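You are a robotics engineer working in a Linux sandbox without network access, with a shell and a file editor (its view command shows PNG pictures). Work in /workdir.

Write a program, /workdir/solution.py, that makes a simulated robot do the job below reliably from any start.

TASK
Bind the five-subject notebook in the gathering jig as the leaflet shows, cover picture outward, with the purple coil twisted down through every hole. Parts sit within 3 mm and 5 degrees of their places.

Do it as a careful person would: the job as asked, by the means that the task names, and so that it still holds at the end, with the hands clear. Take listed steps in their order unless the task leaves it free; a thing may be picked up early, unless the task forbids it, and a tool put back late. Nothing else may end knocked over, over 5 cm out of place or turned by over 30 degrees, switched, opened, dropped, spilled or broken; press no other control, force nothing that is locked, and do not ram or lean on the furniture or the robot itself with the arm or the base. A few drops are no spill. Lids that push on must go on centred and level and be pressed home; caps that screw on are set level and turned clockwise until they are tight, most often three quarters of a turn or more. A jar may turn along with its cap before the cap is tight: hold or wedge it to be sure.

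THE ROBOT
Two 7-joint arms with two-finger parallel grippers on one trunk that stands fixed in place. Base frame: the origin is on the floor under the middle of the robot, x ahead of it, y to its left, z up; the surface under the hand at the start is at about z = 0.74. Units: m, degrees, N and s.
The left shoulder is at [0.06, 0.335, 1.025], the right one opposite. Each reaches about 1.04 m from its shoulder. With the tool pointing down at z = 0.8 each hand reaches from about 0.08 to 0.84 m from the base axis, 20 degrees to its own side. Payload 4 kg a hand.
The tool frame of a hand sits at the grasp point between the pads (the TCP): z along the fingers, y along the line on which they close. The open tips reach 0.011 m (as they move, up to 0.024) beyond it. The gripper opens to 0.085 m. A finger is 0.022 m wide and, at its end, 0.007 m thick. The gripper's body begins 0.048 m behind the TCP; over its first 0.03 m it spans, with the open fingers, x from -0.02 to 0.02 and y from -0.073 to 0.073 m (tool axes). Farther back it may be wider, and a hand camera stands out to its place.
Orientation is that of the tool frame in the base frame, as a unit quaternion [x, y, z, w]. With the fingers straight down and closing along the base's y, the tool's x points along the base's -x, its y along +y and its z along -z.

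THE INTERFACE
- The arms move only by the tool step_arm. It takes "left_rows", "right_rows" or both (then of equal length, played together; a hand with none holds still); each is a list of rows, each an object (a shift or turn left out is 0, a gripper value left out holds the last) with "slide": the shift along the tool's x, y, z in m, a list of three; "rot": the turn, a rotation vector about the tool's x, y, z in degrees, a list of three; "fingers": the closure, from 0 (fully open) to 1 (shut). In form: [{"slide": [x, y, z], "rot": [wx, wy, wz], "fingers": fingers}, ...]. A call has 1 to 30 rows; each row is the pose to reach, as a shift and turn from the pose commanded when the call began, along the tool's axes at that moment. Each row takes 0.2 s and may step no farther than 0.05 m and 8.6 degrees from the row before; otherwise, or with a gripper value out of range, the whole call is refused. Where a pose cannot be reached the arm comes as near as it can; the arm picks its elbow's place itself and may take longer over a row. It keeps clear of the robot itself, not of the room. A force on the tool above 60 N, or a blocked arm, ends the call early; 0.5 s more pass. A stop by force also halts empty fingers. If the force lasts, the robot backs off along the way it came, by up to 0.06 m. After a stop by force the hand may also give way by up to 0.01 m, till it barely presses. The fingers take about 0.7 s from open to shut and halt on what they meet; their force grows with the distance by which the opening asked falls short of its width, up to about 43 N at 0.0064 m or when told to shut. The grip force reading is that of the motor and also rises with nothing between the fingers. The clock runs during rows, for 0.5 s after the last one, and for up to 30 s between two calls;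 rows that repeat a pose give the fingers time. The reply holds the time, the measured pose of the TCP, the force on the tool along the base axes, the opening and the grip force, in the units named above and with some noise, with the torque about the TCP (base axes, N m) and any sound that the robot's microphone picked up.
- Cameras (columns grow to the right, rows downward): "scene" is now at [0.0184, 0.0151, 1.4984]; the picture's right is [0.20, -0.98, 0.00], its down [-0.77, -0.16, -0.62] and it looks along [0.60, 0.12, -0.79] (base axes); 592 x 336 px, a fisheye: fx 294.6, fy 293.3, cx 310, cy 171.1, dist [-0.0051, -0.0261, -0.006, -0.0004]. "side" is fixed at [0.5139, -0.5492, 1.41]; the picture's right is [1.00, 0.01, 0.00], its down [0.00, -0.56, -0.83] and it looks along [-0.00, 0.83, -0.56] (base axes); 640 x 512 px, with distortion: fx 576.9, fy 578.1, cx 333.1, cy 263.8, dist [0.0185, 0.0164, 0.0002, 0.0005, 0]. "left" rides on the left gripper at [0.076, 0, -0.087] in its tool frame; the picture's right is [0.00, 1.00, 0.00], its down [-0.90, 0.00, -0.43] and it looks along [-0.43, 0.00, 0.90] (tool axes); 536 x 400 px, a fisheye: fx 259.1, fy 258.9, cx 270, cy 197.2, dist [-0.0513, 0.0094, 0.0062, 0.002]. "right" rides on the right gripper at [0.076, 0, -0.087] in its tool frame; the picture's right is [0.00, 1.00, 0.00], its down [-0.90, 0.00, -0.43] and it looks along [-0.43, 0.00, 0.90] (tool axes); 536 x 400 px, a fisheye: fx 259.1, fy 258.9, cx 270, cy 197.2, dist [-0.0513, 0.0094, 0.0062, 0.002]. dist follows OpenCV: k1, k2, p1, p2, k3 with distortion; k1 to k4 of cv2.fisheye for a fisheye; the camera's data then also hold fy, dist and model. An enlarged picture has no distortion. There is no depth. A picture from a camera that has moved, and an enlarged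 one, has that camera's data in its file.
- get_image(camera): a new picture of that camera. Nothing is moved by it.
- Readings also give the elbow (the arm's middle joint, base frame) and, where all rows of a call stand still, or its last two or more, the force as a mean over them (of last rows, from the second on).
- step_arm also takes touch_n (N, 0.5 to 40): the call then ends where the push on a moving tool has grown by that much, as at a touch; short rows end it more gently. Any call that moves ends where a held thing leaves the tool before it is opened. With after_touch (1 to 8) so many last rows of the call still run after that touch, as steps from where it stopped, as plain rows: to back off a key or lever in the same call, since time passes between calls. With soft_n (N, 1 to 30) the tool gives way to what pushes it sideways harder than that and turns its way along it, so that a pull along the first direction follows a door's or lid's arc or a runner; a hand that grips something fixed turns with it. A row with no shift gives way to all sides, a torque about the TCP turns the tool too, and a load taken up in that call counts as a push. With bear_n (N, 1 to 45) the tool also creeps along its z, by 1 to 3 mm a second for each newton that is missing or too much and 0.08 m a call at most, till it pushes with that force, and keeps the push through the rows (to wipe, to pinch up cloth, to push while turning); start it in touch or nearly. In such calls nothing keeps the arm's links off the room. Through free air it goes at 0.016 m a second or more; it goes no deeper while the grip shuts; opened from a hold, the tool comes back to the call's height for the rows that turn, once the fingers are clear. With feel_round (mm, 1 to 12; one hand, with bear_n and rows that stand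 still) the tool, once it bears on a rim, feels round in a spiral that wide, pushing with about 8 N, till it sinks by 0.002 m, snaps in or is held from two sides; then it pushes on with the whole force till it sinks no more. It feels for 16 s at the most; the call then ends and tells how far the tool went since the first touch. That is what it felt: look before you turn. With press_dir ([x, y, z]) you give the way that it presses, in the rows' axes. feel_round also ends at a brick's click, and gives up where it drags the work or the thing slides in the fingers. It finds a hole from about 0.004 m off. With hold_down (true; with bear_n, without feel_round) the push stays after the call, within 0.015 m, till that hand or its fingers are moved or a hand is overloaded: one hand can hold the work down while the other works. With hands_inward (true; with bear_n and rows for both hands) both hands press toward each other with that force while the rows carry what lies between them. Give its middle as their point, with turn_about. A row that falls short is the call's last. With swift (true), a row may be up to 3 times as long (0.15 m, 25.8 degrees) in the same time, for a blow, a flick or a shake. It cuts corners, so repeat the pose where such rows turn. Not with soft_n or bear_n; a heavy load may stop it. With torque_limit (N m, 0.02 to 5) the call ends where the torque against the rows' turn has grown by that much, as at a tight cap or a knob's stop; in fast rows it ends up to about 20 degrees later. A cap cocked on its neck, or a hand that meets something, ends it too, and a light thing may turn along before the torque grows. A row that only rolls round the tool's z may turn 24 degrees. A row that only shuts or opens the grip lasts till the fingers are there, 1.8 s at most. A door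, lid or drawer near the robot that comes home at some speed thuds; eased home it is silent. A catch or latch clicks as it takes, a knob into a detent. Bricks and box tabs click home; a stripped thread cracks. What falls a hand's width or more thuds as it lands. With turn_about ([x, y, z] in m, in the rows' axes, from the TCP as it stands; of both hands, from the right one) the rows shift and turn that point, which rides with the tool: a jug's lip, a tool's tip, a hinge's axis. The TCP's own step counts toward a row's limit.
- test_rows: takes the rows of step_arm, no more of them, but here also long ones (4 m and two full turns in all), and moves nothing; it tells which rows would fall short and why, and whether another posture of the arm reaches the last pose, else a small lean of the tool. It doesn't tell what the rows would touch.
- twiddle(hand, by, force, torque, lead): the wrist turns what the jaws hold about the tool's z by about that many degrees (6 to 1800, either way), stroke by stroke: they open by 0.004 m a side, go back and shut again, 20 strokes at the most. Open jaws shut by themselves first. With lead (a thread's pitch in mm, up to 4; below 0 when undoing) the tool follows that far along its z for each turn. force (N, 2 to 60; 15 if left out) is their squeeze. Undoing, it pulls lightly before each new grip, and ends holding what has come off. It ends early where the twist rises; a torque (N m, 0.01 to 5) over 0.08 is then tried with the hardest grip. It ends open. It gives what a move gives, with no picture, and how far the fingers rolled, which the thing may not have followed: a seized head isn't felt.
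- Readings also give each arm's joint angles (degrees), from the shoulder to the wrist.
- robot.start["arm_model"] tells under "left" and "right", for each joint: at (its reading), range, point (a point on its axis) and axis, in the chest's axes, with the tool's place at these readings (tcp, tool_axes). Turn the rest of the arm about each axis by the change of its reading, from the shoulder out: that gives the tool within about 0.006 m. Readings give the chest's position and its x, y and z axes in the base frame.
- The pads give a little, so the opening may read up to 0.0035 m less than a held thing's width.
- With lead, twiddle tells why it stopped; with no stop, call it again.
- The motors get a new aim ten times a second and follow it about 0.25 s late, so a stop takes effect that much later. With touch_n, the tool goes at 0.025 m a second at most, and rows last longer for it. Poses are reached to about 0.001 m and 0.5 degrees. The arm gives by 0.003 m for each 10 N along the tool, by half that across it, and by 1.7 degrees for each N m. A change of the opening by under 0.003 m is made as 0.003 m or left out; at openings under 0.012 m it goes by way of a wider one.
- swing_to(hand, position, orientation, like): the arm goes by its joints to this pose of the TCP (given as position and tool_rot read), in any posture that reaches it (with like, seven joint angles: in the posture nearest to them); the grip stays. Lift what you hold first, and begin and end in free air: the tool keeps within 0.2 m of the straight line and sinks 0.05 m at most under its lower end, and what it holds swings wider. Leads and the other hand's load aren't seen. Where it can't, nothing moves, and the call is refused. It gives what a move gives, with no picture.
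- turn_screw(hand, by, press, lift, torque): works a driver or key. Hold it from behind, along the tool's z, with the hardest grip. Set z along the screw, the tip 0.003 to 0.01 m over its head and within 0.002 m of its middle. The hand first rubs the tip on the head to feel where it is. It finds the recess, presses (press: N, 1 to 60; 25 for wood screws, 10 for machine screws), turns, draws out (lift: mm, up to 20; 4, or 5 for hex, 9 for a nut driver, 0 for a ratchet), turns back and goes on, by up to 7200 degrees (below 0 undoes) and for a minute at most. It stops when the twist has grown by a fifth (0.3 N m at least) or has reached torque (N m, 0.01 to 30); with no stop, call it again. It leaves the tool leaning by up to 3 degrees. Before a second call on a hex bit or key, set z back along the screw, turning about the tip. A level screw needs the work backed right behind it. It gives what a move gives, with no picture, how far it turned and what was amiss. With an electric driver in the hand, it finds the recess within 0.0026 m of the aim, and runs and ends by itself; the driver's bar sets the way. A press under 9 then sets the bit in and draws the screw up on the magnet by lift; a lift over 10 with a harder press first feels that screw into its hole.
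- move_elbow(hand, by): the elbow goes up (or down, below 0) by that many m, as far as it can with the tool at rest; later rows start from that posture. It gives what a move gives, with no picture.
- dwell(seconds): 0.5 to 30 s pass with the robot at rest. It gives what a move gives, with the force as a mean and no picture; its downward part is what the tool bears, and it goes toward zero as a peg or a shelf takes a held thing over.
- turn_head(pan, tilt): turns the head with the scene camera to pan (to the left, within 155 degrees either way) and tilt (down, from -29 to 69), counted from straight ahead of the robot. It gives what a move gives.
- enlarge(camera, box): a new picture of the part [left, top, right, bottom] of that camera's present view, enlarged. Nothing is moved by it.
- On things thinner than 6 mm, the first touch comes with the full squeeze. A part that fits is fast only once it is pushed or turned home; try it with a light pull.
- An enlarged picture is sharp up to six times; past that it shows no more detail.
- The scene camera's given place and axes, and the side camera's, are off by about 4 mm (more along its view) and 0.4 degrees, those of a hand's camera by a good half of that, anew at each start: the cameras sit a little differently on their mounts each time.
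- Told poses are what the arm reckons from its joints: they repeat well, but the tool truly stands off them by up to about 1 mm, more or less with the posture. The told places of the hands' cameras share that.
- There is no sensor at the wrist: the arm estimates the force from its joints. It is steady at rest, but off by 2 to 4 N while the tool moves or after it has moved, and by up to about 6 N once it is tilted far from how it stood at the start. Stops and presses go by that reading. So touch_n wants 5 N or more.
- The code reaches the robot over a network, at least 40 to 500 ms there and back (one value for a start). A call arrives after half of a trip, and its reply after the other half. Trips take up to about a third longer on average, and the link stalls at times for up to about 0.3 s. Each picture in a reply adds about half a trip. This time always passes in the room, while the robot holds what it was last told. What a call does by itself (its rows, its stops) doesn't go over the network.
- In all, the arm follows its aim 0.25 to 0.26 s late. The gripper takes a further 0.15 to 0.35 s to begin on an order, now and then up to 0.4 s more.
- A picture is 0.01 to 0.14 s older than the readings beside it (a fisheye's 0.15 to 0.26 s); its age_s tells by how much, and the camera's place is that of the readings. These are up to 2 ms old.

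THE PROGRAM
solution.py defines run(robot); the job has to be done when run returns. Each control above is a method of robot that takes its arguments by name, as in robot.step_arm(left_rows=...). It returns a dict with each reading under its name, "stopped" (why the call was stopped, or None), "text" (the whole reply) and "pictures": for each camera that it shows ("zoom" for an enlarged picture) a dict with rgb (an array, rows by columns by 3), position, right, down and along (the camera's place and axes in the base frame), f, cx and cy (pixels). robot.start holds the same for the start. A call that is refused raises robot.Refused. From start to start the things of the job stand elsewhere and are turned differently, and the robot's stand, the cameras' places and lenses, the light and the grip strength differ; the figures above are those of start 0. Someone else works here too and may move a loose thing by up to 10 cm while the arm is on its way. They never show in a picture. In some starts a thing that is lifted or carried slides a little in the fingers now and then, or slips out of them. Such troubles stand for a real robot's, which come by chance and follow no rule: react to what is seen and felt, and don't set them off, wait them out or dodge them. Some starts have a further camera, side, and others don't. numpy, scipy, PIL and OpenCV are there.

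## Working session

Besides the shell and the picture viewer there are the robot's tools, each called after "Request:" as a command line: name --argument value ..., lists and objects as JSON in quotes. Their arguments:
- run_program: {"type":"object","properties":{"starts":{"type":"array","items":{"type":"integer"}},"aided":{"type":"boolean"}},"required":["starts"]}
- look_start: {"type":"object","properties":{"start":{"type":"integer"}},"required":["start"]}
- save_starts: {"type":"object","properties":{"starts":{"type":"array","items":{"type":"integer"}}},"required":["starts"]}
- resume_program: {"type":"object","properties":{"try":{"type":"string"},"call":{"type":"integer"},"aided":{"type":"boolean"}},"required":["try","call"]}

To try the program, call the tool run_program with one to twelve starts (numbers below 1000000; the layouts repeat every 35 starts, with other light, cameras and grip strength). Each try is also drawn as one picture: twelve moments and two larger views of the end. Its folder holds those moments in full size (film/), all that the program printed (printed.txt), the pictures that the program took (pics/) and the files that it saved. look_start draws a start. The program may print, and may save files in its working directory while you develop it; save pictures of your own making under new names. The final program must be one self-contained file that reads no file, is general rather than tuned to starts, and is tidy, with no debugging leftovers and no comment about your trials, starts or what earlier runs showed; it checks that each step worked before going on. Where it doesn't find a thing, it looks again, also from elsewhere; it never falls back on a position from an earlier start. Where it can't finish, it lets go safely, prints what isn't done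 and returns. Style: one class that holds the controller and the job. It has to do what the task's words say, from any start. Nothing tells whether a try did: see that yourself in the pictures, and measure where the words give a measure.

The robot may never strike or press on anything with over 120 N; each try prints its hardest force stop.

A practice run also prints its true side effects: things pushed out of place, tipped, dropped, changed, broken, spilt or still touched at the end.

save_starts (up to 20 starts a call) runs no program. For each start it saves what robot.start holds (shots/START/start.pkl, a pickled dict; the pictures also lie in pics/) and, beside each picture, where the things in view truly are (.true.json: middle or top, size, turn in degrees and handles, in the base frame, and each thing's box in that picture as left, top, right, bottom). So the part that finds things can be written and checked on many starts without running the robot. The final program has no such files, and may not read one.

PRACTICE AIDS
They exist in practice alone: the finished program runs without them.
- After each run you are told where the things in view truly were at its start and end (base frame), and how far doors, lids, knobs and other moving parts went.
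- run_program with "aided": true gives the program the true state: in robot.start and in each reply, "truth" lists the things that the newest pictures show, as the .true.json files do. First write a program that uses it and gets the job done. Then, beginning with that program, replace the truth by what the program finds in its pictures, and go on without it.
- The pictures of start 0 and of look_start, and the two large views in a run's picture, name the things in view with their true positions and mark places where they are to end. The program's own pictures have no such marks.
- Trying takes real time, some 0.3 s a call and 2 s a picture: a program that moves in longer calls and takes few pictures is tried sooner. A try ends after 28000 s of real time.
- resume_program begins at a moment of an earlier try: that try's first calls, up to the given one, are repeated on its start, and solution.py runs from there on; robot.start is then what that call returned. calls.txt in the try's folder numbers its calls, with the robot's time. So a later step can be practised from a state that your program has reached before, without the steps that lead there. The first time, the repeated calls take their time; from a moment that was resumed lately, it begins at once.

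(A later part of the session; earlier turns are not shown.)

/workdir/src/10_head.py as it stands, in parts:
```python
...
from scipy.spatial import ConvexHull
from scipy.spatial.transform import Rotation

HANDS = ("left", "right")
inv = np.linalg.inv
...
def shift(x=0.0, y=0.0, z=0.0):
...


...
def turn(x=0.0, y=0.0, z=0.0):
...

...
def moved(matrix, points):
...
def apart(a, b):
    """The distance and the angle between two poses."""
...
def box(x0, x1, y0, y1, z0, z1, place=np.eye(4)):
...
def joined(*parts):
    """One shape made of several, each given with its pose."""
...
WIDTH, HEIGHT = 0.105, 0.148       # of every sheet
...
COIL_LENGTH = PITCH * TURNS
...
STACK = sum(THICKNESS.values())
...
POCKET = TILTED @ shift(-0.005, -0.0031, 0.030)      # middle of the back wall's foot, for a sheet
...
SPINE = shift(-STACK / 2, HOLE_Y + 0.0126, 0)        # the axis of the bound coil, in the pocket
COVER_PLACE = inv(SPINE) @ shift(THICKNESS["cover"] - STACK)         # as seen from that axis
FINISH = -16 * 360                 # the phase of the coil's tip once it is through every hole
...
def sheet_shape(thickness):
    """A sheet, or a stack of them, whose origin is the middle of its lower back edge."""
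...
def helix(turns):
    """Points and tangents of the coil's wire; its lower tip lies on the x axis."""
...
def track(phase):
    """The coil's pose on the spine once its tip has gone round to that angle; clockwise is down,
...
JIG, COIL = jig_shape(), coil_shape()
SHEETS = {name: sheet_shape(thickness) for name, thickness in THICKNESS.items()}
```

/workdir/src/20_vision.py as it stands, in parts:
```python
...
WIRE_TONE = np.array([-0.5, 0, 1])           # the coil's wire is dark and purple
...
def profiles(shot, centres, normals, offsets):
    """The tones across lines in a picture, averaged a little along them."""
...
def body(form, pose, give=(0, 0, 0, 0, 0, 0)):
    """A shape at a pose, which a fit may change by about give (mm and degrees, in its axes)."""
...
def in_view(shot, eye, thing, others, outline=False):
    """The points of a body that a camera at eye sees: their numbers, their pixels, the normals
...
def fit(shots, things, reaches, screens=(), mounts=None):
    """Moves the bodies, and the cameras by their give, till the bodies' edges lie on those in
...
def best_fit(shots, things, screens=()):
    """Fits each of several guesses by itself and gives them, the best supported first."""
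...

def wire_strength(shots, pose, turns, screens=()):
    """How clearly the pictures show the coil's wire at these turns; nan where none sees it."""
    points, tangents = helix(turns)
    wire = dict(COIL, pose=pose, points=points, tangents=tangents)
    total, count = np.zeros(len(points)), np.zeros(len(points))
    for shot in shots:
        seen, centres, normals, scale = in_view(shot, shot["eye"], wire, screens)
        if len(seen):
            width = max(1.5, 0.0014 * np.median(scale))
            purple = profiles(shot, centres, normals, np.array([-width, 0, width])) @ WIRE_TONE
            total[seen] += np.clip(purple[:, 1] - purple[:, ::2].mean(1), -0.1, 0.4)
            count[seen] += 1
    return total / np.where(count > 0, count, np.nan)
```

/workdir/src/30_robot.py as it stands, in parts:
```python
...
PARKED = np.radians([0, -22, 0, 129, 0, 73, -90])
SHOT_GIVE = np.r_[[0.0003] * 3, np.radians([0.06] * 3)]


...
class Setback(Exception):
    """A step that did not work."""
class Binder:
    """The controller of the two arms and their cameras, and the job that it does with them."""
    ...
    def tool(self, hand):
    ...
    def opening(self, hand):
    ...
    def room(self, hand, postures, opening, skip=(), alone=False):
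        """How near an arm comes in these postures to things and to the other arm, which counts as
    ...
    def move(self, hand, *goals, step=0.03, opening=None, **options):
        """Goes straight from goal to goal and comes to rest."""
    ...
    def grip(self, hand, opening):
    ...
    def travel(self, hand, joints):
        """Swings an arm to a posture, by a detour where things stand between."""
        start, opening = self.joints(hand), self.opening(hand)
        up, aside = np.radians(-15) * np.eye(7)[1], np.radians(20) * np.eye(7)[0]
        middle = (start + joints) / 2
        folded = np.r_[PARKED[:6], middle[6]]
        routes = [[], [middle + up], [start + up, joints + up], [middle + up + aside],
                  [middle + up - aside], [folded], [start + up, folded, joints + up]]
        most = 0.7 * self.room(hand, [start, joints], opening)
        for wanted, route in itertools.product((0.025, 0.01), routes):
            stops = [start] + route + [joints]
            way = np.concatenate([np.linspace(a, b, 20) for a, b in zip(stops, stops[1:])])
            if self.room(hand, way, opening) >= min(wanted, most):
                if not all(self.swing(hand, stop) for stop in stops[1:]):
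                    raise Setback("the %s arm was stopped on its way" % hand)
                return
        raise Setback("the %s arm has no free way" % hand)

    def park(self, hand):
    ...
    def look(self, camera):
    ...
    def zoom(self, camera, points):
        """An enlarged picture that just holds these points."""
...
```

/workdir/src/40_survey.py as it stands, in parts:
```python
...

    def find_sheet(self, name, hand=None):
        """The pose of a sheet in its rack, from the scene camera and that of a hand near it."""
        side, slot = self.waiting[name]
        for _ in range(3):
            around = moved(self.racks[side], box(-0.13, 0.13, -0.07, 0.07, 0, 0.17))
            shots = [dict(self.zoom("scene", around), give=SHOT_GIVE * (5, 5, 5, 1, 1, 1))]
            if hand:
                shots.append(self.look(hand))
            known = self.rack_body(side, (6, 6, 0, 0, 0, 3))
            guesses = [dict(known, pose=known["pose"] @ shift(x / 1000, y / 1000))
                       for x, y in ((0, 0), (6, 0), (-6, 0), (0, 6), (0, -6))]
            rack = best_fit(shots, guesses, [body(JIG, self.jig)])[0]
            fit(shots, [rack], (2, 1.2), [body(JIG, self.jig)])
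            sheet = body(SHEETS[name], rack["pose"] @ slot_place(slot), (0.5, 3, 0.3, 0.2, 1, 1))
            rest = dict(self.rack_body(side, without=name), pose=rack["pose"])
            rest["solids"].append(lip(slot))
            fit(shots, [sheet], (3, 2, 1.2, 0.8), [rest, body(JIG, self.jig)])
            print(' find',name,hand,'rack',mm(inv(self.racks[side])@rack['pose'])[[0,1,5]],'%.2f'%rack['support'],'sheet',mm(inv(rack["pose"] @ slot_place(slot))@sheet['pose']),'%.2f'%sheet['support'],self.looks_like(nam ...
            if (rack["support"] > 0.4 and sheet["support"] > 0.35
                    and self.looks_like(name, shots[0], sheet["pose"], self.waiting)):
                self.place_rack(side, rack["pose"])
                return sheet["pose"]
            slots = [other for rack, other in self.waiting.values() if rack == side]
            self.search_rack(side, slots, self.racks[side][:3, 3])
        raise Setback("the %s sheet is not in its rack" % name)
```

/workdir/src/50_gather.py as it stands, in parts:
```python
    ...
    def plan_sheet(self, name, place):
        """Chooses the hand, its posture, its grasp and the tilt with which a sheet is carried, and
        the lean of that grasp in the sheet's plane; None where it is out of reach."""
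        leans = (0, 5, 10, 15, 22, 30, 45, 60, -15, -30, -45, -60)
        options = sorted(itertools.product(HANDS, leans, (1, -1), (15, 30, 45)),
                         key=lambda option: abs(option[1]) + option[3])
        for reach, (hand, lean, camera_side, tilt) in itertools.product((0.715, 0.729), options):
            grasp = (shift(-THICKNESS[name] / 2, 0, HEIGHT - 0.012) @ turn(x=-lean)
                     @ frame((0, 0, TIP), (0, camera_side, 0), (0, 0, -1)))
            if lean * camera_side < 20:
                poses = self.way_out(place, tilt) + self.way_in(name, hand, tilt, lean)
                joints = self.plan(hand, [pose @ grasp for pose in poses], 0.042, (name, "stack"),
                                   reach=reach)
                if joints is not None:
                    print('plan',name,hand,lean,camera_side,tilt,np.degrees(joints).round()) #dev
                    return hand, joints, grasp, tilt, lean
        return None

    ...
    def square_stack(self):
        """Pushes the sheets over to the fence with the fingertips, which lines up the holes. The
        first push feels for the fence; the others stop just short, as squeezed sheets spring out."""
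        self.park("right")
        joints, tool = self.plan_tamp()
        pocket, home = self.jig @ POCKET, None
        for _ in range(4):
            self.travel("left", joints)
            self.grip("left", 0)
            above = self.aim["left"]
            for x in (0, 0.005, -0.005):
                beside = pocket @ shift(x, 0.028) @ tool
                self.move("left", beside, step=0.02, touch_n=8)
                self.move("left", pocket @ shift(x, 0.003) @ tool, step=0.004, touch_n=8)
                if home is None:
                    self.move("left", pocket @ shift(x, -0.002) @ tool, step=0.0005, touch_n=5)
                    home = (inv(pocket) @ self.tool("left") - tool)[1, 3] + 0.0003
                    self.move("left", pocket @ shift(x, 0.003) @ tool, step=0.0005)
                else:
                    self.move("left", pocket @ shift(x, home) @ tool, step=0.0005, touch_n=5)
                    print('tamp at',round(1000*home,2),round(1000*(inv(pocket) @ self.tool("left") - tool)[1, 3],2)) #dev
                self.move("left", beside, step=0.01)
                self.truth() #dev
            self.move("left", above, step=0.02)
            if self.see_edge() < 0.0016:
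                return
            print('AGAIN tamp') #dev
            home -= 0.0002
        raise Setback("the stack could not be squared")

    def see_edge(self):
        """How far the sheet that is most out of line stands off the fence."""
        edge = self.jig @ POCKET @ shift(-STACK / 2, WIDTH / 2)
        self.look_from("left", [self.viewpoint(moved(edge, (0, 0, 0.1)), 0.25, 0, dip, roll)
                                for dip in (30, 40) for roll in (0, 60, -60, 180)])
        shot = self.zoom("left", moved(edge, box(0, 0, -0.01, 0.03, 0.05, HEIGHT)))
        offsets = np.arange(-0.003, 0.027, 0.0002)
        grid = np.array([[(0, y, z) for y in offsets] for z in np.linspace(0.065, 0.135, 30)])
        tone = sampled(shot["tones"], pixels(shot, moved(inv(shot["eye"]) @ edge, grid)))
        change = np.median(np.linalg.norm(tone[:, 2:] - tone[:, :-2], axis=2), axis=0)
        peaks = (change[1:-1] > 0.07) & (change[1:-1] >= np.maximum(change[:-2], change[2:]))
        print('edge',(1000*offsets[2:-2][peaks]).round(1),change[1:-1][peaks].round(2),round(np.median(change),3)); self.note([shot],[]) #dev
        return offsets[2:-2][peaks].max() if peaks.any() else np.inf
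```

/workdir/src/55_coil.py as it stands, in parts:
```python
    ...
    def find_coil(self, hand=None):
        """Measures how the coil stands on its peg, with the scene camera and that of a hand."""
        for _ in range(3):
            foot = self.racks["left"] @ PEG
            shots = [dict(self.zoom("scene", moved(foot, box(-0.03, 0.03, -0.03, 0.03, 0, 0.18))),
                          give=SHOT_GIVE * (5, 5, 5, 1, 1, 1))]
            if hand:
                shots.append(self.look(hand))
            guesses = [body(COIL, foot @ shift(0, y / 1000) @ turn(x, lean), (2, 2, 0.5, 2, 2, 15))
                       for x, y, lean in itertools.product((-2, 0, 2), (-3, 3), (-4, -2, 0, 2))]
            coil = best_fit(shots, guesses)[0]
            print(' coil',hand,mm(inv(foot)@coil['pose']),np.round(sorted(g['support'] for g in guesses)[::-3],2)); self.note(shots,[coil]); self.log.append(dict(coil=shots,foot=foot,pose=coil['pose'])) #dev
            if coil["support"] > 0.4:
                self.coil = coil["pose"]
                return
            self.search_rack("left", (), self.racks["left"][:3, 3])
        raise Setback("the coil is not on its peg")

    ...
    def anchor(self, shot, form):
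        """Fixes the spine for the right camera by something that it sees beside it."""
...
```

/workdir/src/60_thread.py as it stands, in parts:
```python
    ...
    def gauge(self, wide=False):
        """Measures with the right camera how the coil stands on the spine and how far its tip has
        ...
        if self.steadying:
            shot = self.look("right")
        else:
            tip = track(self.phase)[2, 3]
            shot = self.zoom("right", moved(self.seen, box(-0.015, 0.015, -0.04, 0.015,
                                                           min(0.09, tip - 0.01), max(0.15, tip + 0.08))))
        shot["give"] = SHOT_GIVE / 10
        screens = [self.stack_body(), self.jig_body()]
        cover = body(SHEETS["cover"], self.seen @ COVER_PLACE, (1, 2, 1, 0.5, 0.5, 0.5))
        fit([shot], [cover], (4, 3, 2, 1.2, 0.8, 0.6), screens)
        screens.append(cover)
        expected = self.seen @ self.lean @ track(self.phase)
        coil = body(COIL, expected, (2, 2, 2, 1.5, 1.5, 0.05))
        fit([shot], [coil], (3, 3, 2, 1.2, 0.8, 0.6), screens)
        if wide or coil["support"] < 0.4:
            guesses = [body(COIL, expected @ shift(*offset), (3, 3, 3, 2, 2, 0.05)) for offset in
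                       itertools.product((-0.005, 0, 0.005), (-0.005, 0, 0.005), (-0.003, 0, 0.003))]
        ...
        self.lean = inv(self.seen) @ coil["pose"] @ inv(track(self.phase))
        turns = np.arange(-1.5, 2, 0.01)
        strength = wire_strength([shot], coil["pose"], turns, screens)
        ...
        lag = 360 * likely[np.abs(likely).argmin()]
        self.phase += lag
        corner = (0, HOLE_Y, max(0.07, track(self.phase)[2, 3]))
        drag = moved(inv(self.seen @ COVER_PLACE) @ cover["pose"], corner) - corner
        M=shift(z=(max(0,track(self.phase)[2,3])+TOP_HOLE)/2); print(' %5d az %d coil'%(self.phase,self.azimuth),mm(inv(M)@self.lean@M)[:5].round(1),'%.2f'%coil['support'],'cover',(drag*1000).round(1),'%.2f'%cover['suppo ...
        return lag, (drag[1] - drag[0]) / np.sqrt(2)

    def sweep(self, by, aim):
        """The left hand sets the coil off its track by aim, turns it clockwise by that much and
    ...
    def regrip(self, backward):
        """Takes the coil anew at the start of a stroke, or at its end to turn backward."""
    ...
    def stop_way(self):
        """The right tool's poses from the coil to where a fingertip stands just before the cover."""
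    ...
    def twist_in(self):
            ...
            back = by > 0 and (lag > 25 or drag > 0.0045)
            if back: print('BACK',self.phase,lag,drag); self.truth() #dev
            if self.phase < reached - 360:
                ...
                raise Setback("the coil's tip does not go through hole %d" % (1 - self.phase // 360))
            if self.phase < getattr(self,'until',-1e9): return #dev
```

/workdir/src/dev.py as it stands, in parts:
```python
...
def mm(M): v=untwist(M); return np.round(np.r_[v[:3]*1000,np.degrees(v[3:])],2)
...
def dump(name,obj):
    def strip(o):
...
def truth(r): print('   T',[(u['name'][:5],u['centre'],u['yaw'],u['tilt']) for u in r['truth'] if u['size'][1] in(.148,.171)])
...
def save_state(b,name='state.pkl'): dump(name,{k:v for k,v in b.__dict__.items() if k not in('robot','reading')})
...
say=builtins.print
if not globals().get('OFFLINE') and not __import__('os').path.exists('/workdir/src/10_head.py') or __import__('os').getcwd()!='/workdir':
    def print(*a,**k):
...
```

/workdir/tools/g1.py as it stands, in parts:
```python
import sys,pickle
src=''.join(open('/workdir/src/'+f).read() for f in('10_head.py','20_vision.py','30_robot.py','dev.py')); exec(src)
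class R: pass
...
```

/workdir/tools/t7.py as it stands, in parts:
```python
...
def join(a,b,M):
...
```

View /workdir/v/a.png

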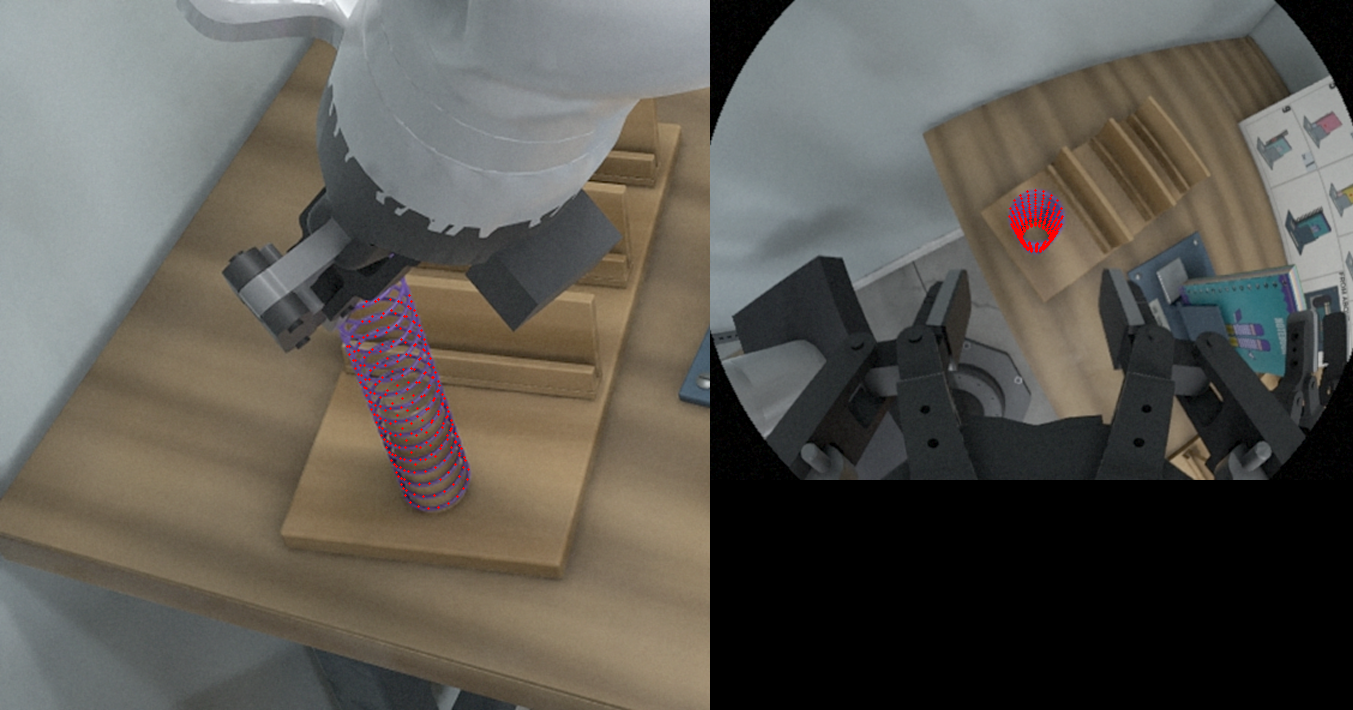

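```bash
cd /workdir/src; cat > /tmp/sub.py <<'E'
def sub(f,a,b):
    f='/workdir/src/'+f; s=open(f).read(); assert s.count(a)==1,(f,a,s.count(a)); open(f,'w').write(s.replace(a,b))
def cut(f,a,z,b):
    f='/workdir/src/'+f; s=open(f).read(); assert s.count(a)==1,(f,a,s.count(a)); i=s.index(a); j=s.index(z,i+1) if z else len(s); open(f,'w').write(s[:i]+b+s[j:])
E
python3 - <<'E'
exec(open('/tmp/sub.py').read())
cut('20_vision.py','def wire_strength',None,'''def tip_lag(shot, pose, screens, step=0.01):
    """By how many degrees the tip of the coil is behind where that pose has it. The wire is told
    by how it looks two turns on; where it is hidden or runs by a later turn, nothing is told."""
    turns = np.arange(-1, 3, step)
    points, tangents = helix(turns)
    wire = dict(COIL, pose=pose, points=points, tangents=tangents)
    seen, centres, normals, scale = in_view(shot, shot["eye"], wire, screens)
    if not len(seen):
        return 0
    width = max(1.5, 0.0014 * np.median(scale))
    purple = profiles(shot, centres, normals, np.array([-width, 0, width])) @ WIRE_TONE
    on, beside = np.full((2, len(turns)), np.nan)
    on[seen], beside[seen] = purple[:, 1], purple[:, ::2].mean(1)
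    crowded = (cdist(centres, centres) < 1.5 * width) & (turns[seen] > turns[seen, None] + 0.1)
    beside[seen[crowded.any(1)]] = np.nan
    (turns, _), (on, later), (beside, _) = (np.split(row, 2) for row in (turns, on, beside))
    usual = (later - beside).clip(0, 0.4)
    score = np.cumsum(np.nan_to_num(usual / 2 - (on - beside).clip(0, usual))) - 2 * np.abs(turns)
    return 360 * min(turns[score > score.max() - 0.3], key=abs)
''')
sub('10_head.py','from scipy.spatial.transform','from scipy.spatial.distance import cdist\nfrom scipy.spatial.transform')
sub('30_robot.py','''        most = 0.7 * self.room(hand, [start, joints], opening)
''','''        ends = self.room(hand, [start, joints], opening)
        most = min(0.7 * ends, ends - 0.003)
''')
sub('30_robot.py','''SHOT_GIVE = np.r_[[0.0003] * 3, np.radians([0.06] * 3)]
''','''SHOT_GIVE = np.r_[[0.0003] * 3, np.radians([0.06] * 3)]
''')
cut('40_survey.py','''    def find_sheet(self''','''            known = self''','''    def views(self, points, hand):
        """The scene camera's view of some points and, if a hand is named, that of its camera,
        which then has the say on where things are."""
        shot = self.zoom("scene", points)
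        if hand is None:
            return [shot]
        return [dict(shot, give=SHOT_GIVE * (10, 10, 10, 2, 2, 2)), self.look(hand)]

    def find_sheet(self, name, hand=None):
        """The pose of a sheet in its rack, from the scene camera and that of a hand near it."""
        side, slot = self.waiting[name]
        for _ in range(3):
            shots = self.views(moved(self.racks[side], box(-0.13, 0.13, -0.07, 0.07, 0, 0.17)), hand)
''')
sub('40_survey.py',"fit(shots, [rack], (2, 1.2), [body","fit(shots, [rack], (4, 3, 2, 1.2), [body")
sub('40_survey.py','''(rack["support"] > 0.4 and sheet["support"] > 0.35''','''(sheet["support"] > max(0.35, 0.8 - rack["support"])''')
cut('55_coil.py','''            shots = [dict(self.zoom("scene", moved(foot''','''            guesses =''','''            shots = self.views(moved(foot, box(-0.03, 0.03, -0.03, 0.03, 0, 0.18)), hand)
''')
sub('55_coil.py','''coil["support"] > 0.4:''','''coil["support"] > (0.3 if hand else 0.55):''')
sub('50_gather.py','''        for reach, (hand, lean, camera_side, tilt) in itertools.product((0.715, 0.729), options):''','''        limits = ((0.012, 0.715), (0.005, 0.729))
        for limit, (hand, lean, camera_side, tilt) in itertools.product(limits, options):''')
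sub('50_gather.py','''(name, "stack"),
                                   reach=reach)''','''(name, "stack"),
                                   *limit)''')
cut('50_gather.py','''        pocket, home = self.jig @ POCKET, None''','''            for x in (0, 0.005''','''        pocket = self.jig @ POCKET
        for _ in range(5):
            self.travel("left", joints)
            self.grip("left", 0)
            above, home = self.aim["left"], None
''')
sub('50_gather.py',"[1, 3] + 0.0003","[1, 3] + 0.0007")
sub('50_gather.py',"            home -= 0.0002\n","")
sub('50_gather.py',"self.see_edge() < 0.0016","self.see_edge() < 0.002")
sub('50_gather.py','''        shot = self.zoom("left", moved(edge, box(0, 0, -0.01, 0.03, 0.05, HEIGHT)))
''','''        shot = self.zoom("left", moved(edge, box(0, 0, -0.11, 0.04, -0.03, HEIGHT)))
        jig = body(JIG, self.jig, (2, 2, 2, 0.3, 0.3, 0.3))
        fit([shot], [jig], (4, 3, 2, 1.2, 0.8, 0.6), [body(sheet_shape(STACK), self.jig @ POCKET)])
        edge = jig["pose"] @ inv(self.jig) @ edge
        print('edgejig',mm(inv(self.jig)@jig['pose']),round(jig['support'],2)) #dev
''')
sub('50_gather.py',"round(np.median(change),3)); self.note([shot],[])","round(np.median(change),3)); self.note([shot],[jig])")
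cut('60_thread.py','''        cover = body(SHEETS''','''        screens.append(cover)''','''        cover = best_fit([shot], [
            body(SHEETS["cover"], self.seen @ COVER_PLACE @ shift(x, y), (1, 2, 1, 0.5, 0.5, 0.5))
            for x, y in ((0, 0), (-0.001, 0.002), (-0.001, 0.004))], screens)[0]
''')
cut('60_thread.py','''        turns = np.arange(-1.5''','''        self.phase += lag''','''        lag = tip_lag(shot, coil["pose"], screens)
''')
sub('60_thread.py',"'lag %d (%d)'%(lag,360*turns[score.argmax()])","'lag %d'%lag")
s=open('60_thread.py').read()
s+='''
    def inspect(self):
        """Tells whether the coil, let go, is all the way in, and it and the cover in their places."""
        _, drag = self.gauge()
        coil = body(COIL, self.seen @ self.lean @ track(self.phase), (1, 1, 1, 0.3, 0.3, 0.05))
        shot = self.zoom("right", moved(self.seen, box(-0.02, 0.02, -0.02, 0.02, 0.11, 0.17)))
        screens = [body(sheet_shape(STACK), self.seen @ inv(SPINE))]
        fit([shot], [coil], (2, 1.2, 0.8), screens)
        top = coil["pose"] @ shift(z=COIL_LENGTH) @ turn(y=180)
        self.phase -= tip_lag(shot, top, screens, 0.002)
        middle = shift(z=HEIGHT / 2)
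        distance, angle = apart(middle, self.lean @ middle)
        print('INSPECT',round(self.phase-FINISH,1),round(1000*distance,1),round(angle,1),round(1000*drag,1),round(coil['support'],2)); self.note([shot],[coil],screens); self.truth(); self.log.append(dict(tip=shot,seen=self.seen,pose=coil['pose'])) #dev
        return abs(self.phase - FINISH) < 3 and distance < 0.0025 and angle < 3 and drag < 0.0022

    def finish(self):
        """Rocks the coil toward the fence, which draws the board and the cover into line, lets go
        of it and checks the book; what is amiss is set right."""
        before = self.stop_way()[2]
        self.move("right", before, shift(z=0.035) @ before, step=0.01)
        self.anchor(self.look("right"), joined((JIG, inv(POCKET @ SPINE))))
        self.gauge()
        for _ in range(6):
            for x in (0.0015, -0.0015, 0):
                self.sweep(0, shift(x, -0.0005))
            self.grip("left", 0.055)
            self.move("left", self.spine @ shift(z=0.06) @ inv(self.spine) @ self.aim["left"], step=0.01)
            if self.inspect():
                return
            self.regrip(self.phase < FINISH)
            self.sweep(np.clip(self.phase - FINISH, -60, 60), shift(0, 0.0003, 0.0003))
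        raise Setback("the coil and the cover do not sit quite in their places")
'''
open('60_thread.py','w').write(s)
E
cat > 70_run.py <<'E'

    # ------------------------------------------------------------ the job

    def withdraw(self):
        """Lets go and takes the hands clear."""
        for hand in HANDS:
            if self.opening(hand) > 0.001:
                self.grip(hand, max(0.042, self.opening(hand)))
            if self.tool(hand)[2, 3] < 1:
                self.move(hand, self.aim[hand] @ shift(z=-0.06), step=0.015, touch_n=10)

    def bind(self):
        steps = {"finding the things": self.survey, "gathering the sheets": self.gather,
                 "squaring the stack": self.square_stack, "bringing the coil": self.start_coil,
                 "twisting the coil in": self.twist_in, "the last check": self.finish}
        for number, step in enumerate(steps.values()):
            try:
                step()
                keep(self,step.__name__) #dev
            except (Setback, self.robot.Refused) as reason:
                print("Not done: %s (%s)." % (", ".join(list(steps)[number:]), reason))
                print("SETBACK",reason,self.reading['time_s']); keep(self,'end') #dev
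                break
        self.withdraw()


def run(robot):
    Binder(robot).bind()
    say(([l for l in open('log.txt') if l.startswith('   T')] or [''])[-1].strip()) #dev
E
cat >> dev.py <<'E'
def keep(b,name):
    log,b.log=b.log,[]
    if name!='survey': dump(name+'_log.pkl',log)
    b.last={k:v for k,v in b.reading.items() if k not in('pictures','truth')}; save_state(b,name+'.pkl'); print('saved',name,b.reading['time_s'])
E
cat > ../mk.sh <<'E'
#!/bin/bash
cd /workdir/src; cat [0-9]*.py dev.py "$@" > ../solution.py; python3 -c "import ast;ast.parse(open('../solution.py').read())"; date
E
cd ..; ./mk.sh; python3 tools/h4.py
```

```text
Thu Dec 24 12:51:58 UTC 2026
tamp 25 1
0  l0/15 l-15/15 r-30/15 l0/15 l0/15 l10/15 l0/15 0.7s
tamp 25 1
1  l0/15 l0/30 r-45/15 l0/15 l0/30 l22/30 l0/30 7.8s
tamp 25 1
2  r-45/15 l0/15 r-45/15 l5/15 l10/30 r-45/30 r-60/15 4.2s
tamp 25 1
3  l10/15 l0/15 r-45/15 l0/15 l0/15 l22/15 l0/15 0.4s
tamp 25 1
4  l30/15 l-15/15 r-30/30 l0/15 l10/15 r-30/30 l0/15 1.4s
tamp 25 1
5  l0/15 l0/30 l10/15 l0/15 l0/15 l0/15 l0/15 1.5s
tamp 25 1
6  l0/15 l0/15 l30/15 l0/15 l0/15 l15/15 l0/15 0.4s
tamp 25 1
7  l0/15 l0/15 l10/15 l0/15 l0/15 l0/15 l0/15 0.4s
tamp 25 1
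8  l0/15 l5/30 l22/15 l0/15 l0/15 l10/15 l0/15 1.2s
tamp 25 1
9  l0/15 l0/15 l22/15 l0/15 l0/15 l10/15 l0/15 0.5s
tamp 25 1
10  l5/15 l0/30 l30/15 l0/15 l0/15 l15/15 l0/15 1.1s
tamp 25 1
11  l10/15 l-15/30 l22/15 l0/15 l0/30 l5/30 l5/30 1.0s
tamp 25 1
12  l22/15 PULL l0/30 r-45/15 l5/15 l10/30 l45/30 l5/30 2.3s
tamp 25 1
13  l0/15 l0/15 l10/15 l0/15 l0/15 l0/15 l0/15 0.3s
tamp 25 1
14  l0/15 l-15/15 r-30/15 l0/15 l0/15 l15/30 l0/15 2.0s
tamp 25 1
15  l5/15 l0/15 l22/15 l0/15 l0/15 l10/15 l0/15 0.4s
tamp 25 1
16  l0/15 l0/15 l15/15 l0/15 l0/15 l0/15 l0/15 0.4s
tamp 25 1
17  l0/15 l0/15 r-45/15 l0/15 l0/30 l22/15 l0/30 4.7s
tamp 25 1
18  l22/15 l0/30 l45/15 l5/15 l10/30 l30/30 l5/30 7.4s
tamp 25 1
19  l15/15 PULL l0/30 l45/15 l0/15 l10/15 l15/30 l0/15 0.8s
```

```bash
cd /workdir/src; python3 - <<'E'
exec(open('/tmp/sub.py').read())
sub('70_run.py','''step=0.015, touch_n=10)
''','''step=0.015, touch_n=10)
        for hand in HANDS:
            self.park(hand)
''')
sub('70_run.py','''        self.withdraw()
''','''        try:
            self.withdraw()
        except (Setback, self.robot.Refused) as reason:
            print("The hands could not be parked (%s)." % reason)
            print("NOPARK",reason) #dev
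''')
sub('60_thread.py',"            if self.phase < getattr(self,'until',-1e9): return #dev\n","            if int(self.phase//1500)!=int((self.phase+by)//1500): self.truth(); keep(self,'p%d'%(-1500*((self.phase+by)//1500))) #dev\n")
sub('60_thread.py',"print('BACK',self.phase,lag,drag)","print('BACK %d %d %.4f'%(self.phase,lag,drag))")
E
cd ..; ./mk.sh
```

```text
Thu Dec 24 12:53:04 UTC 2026
```

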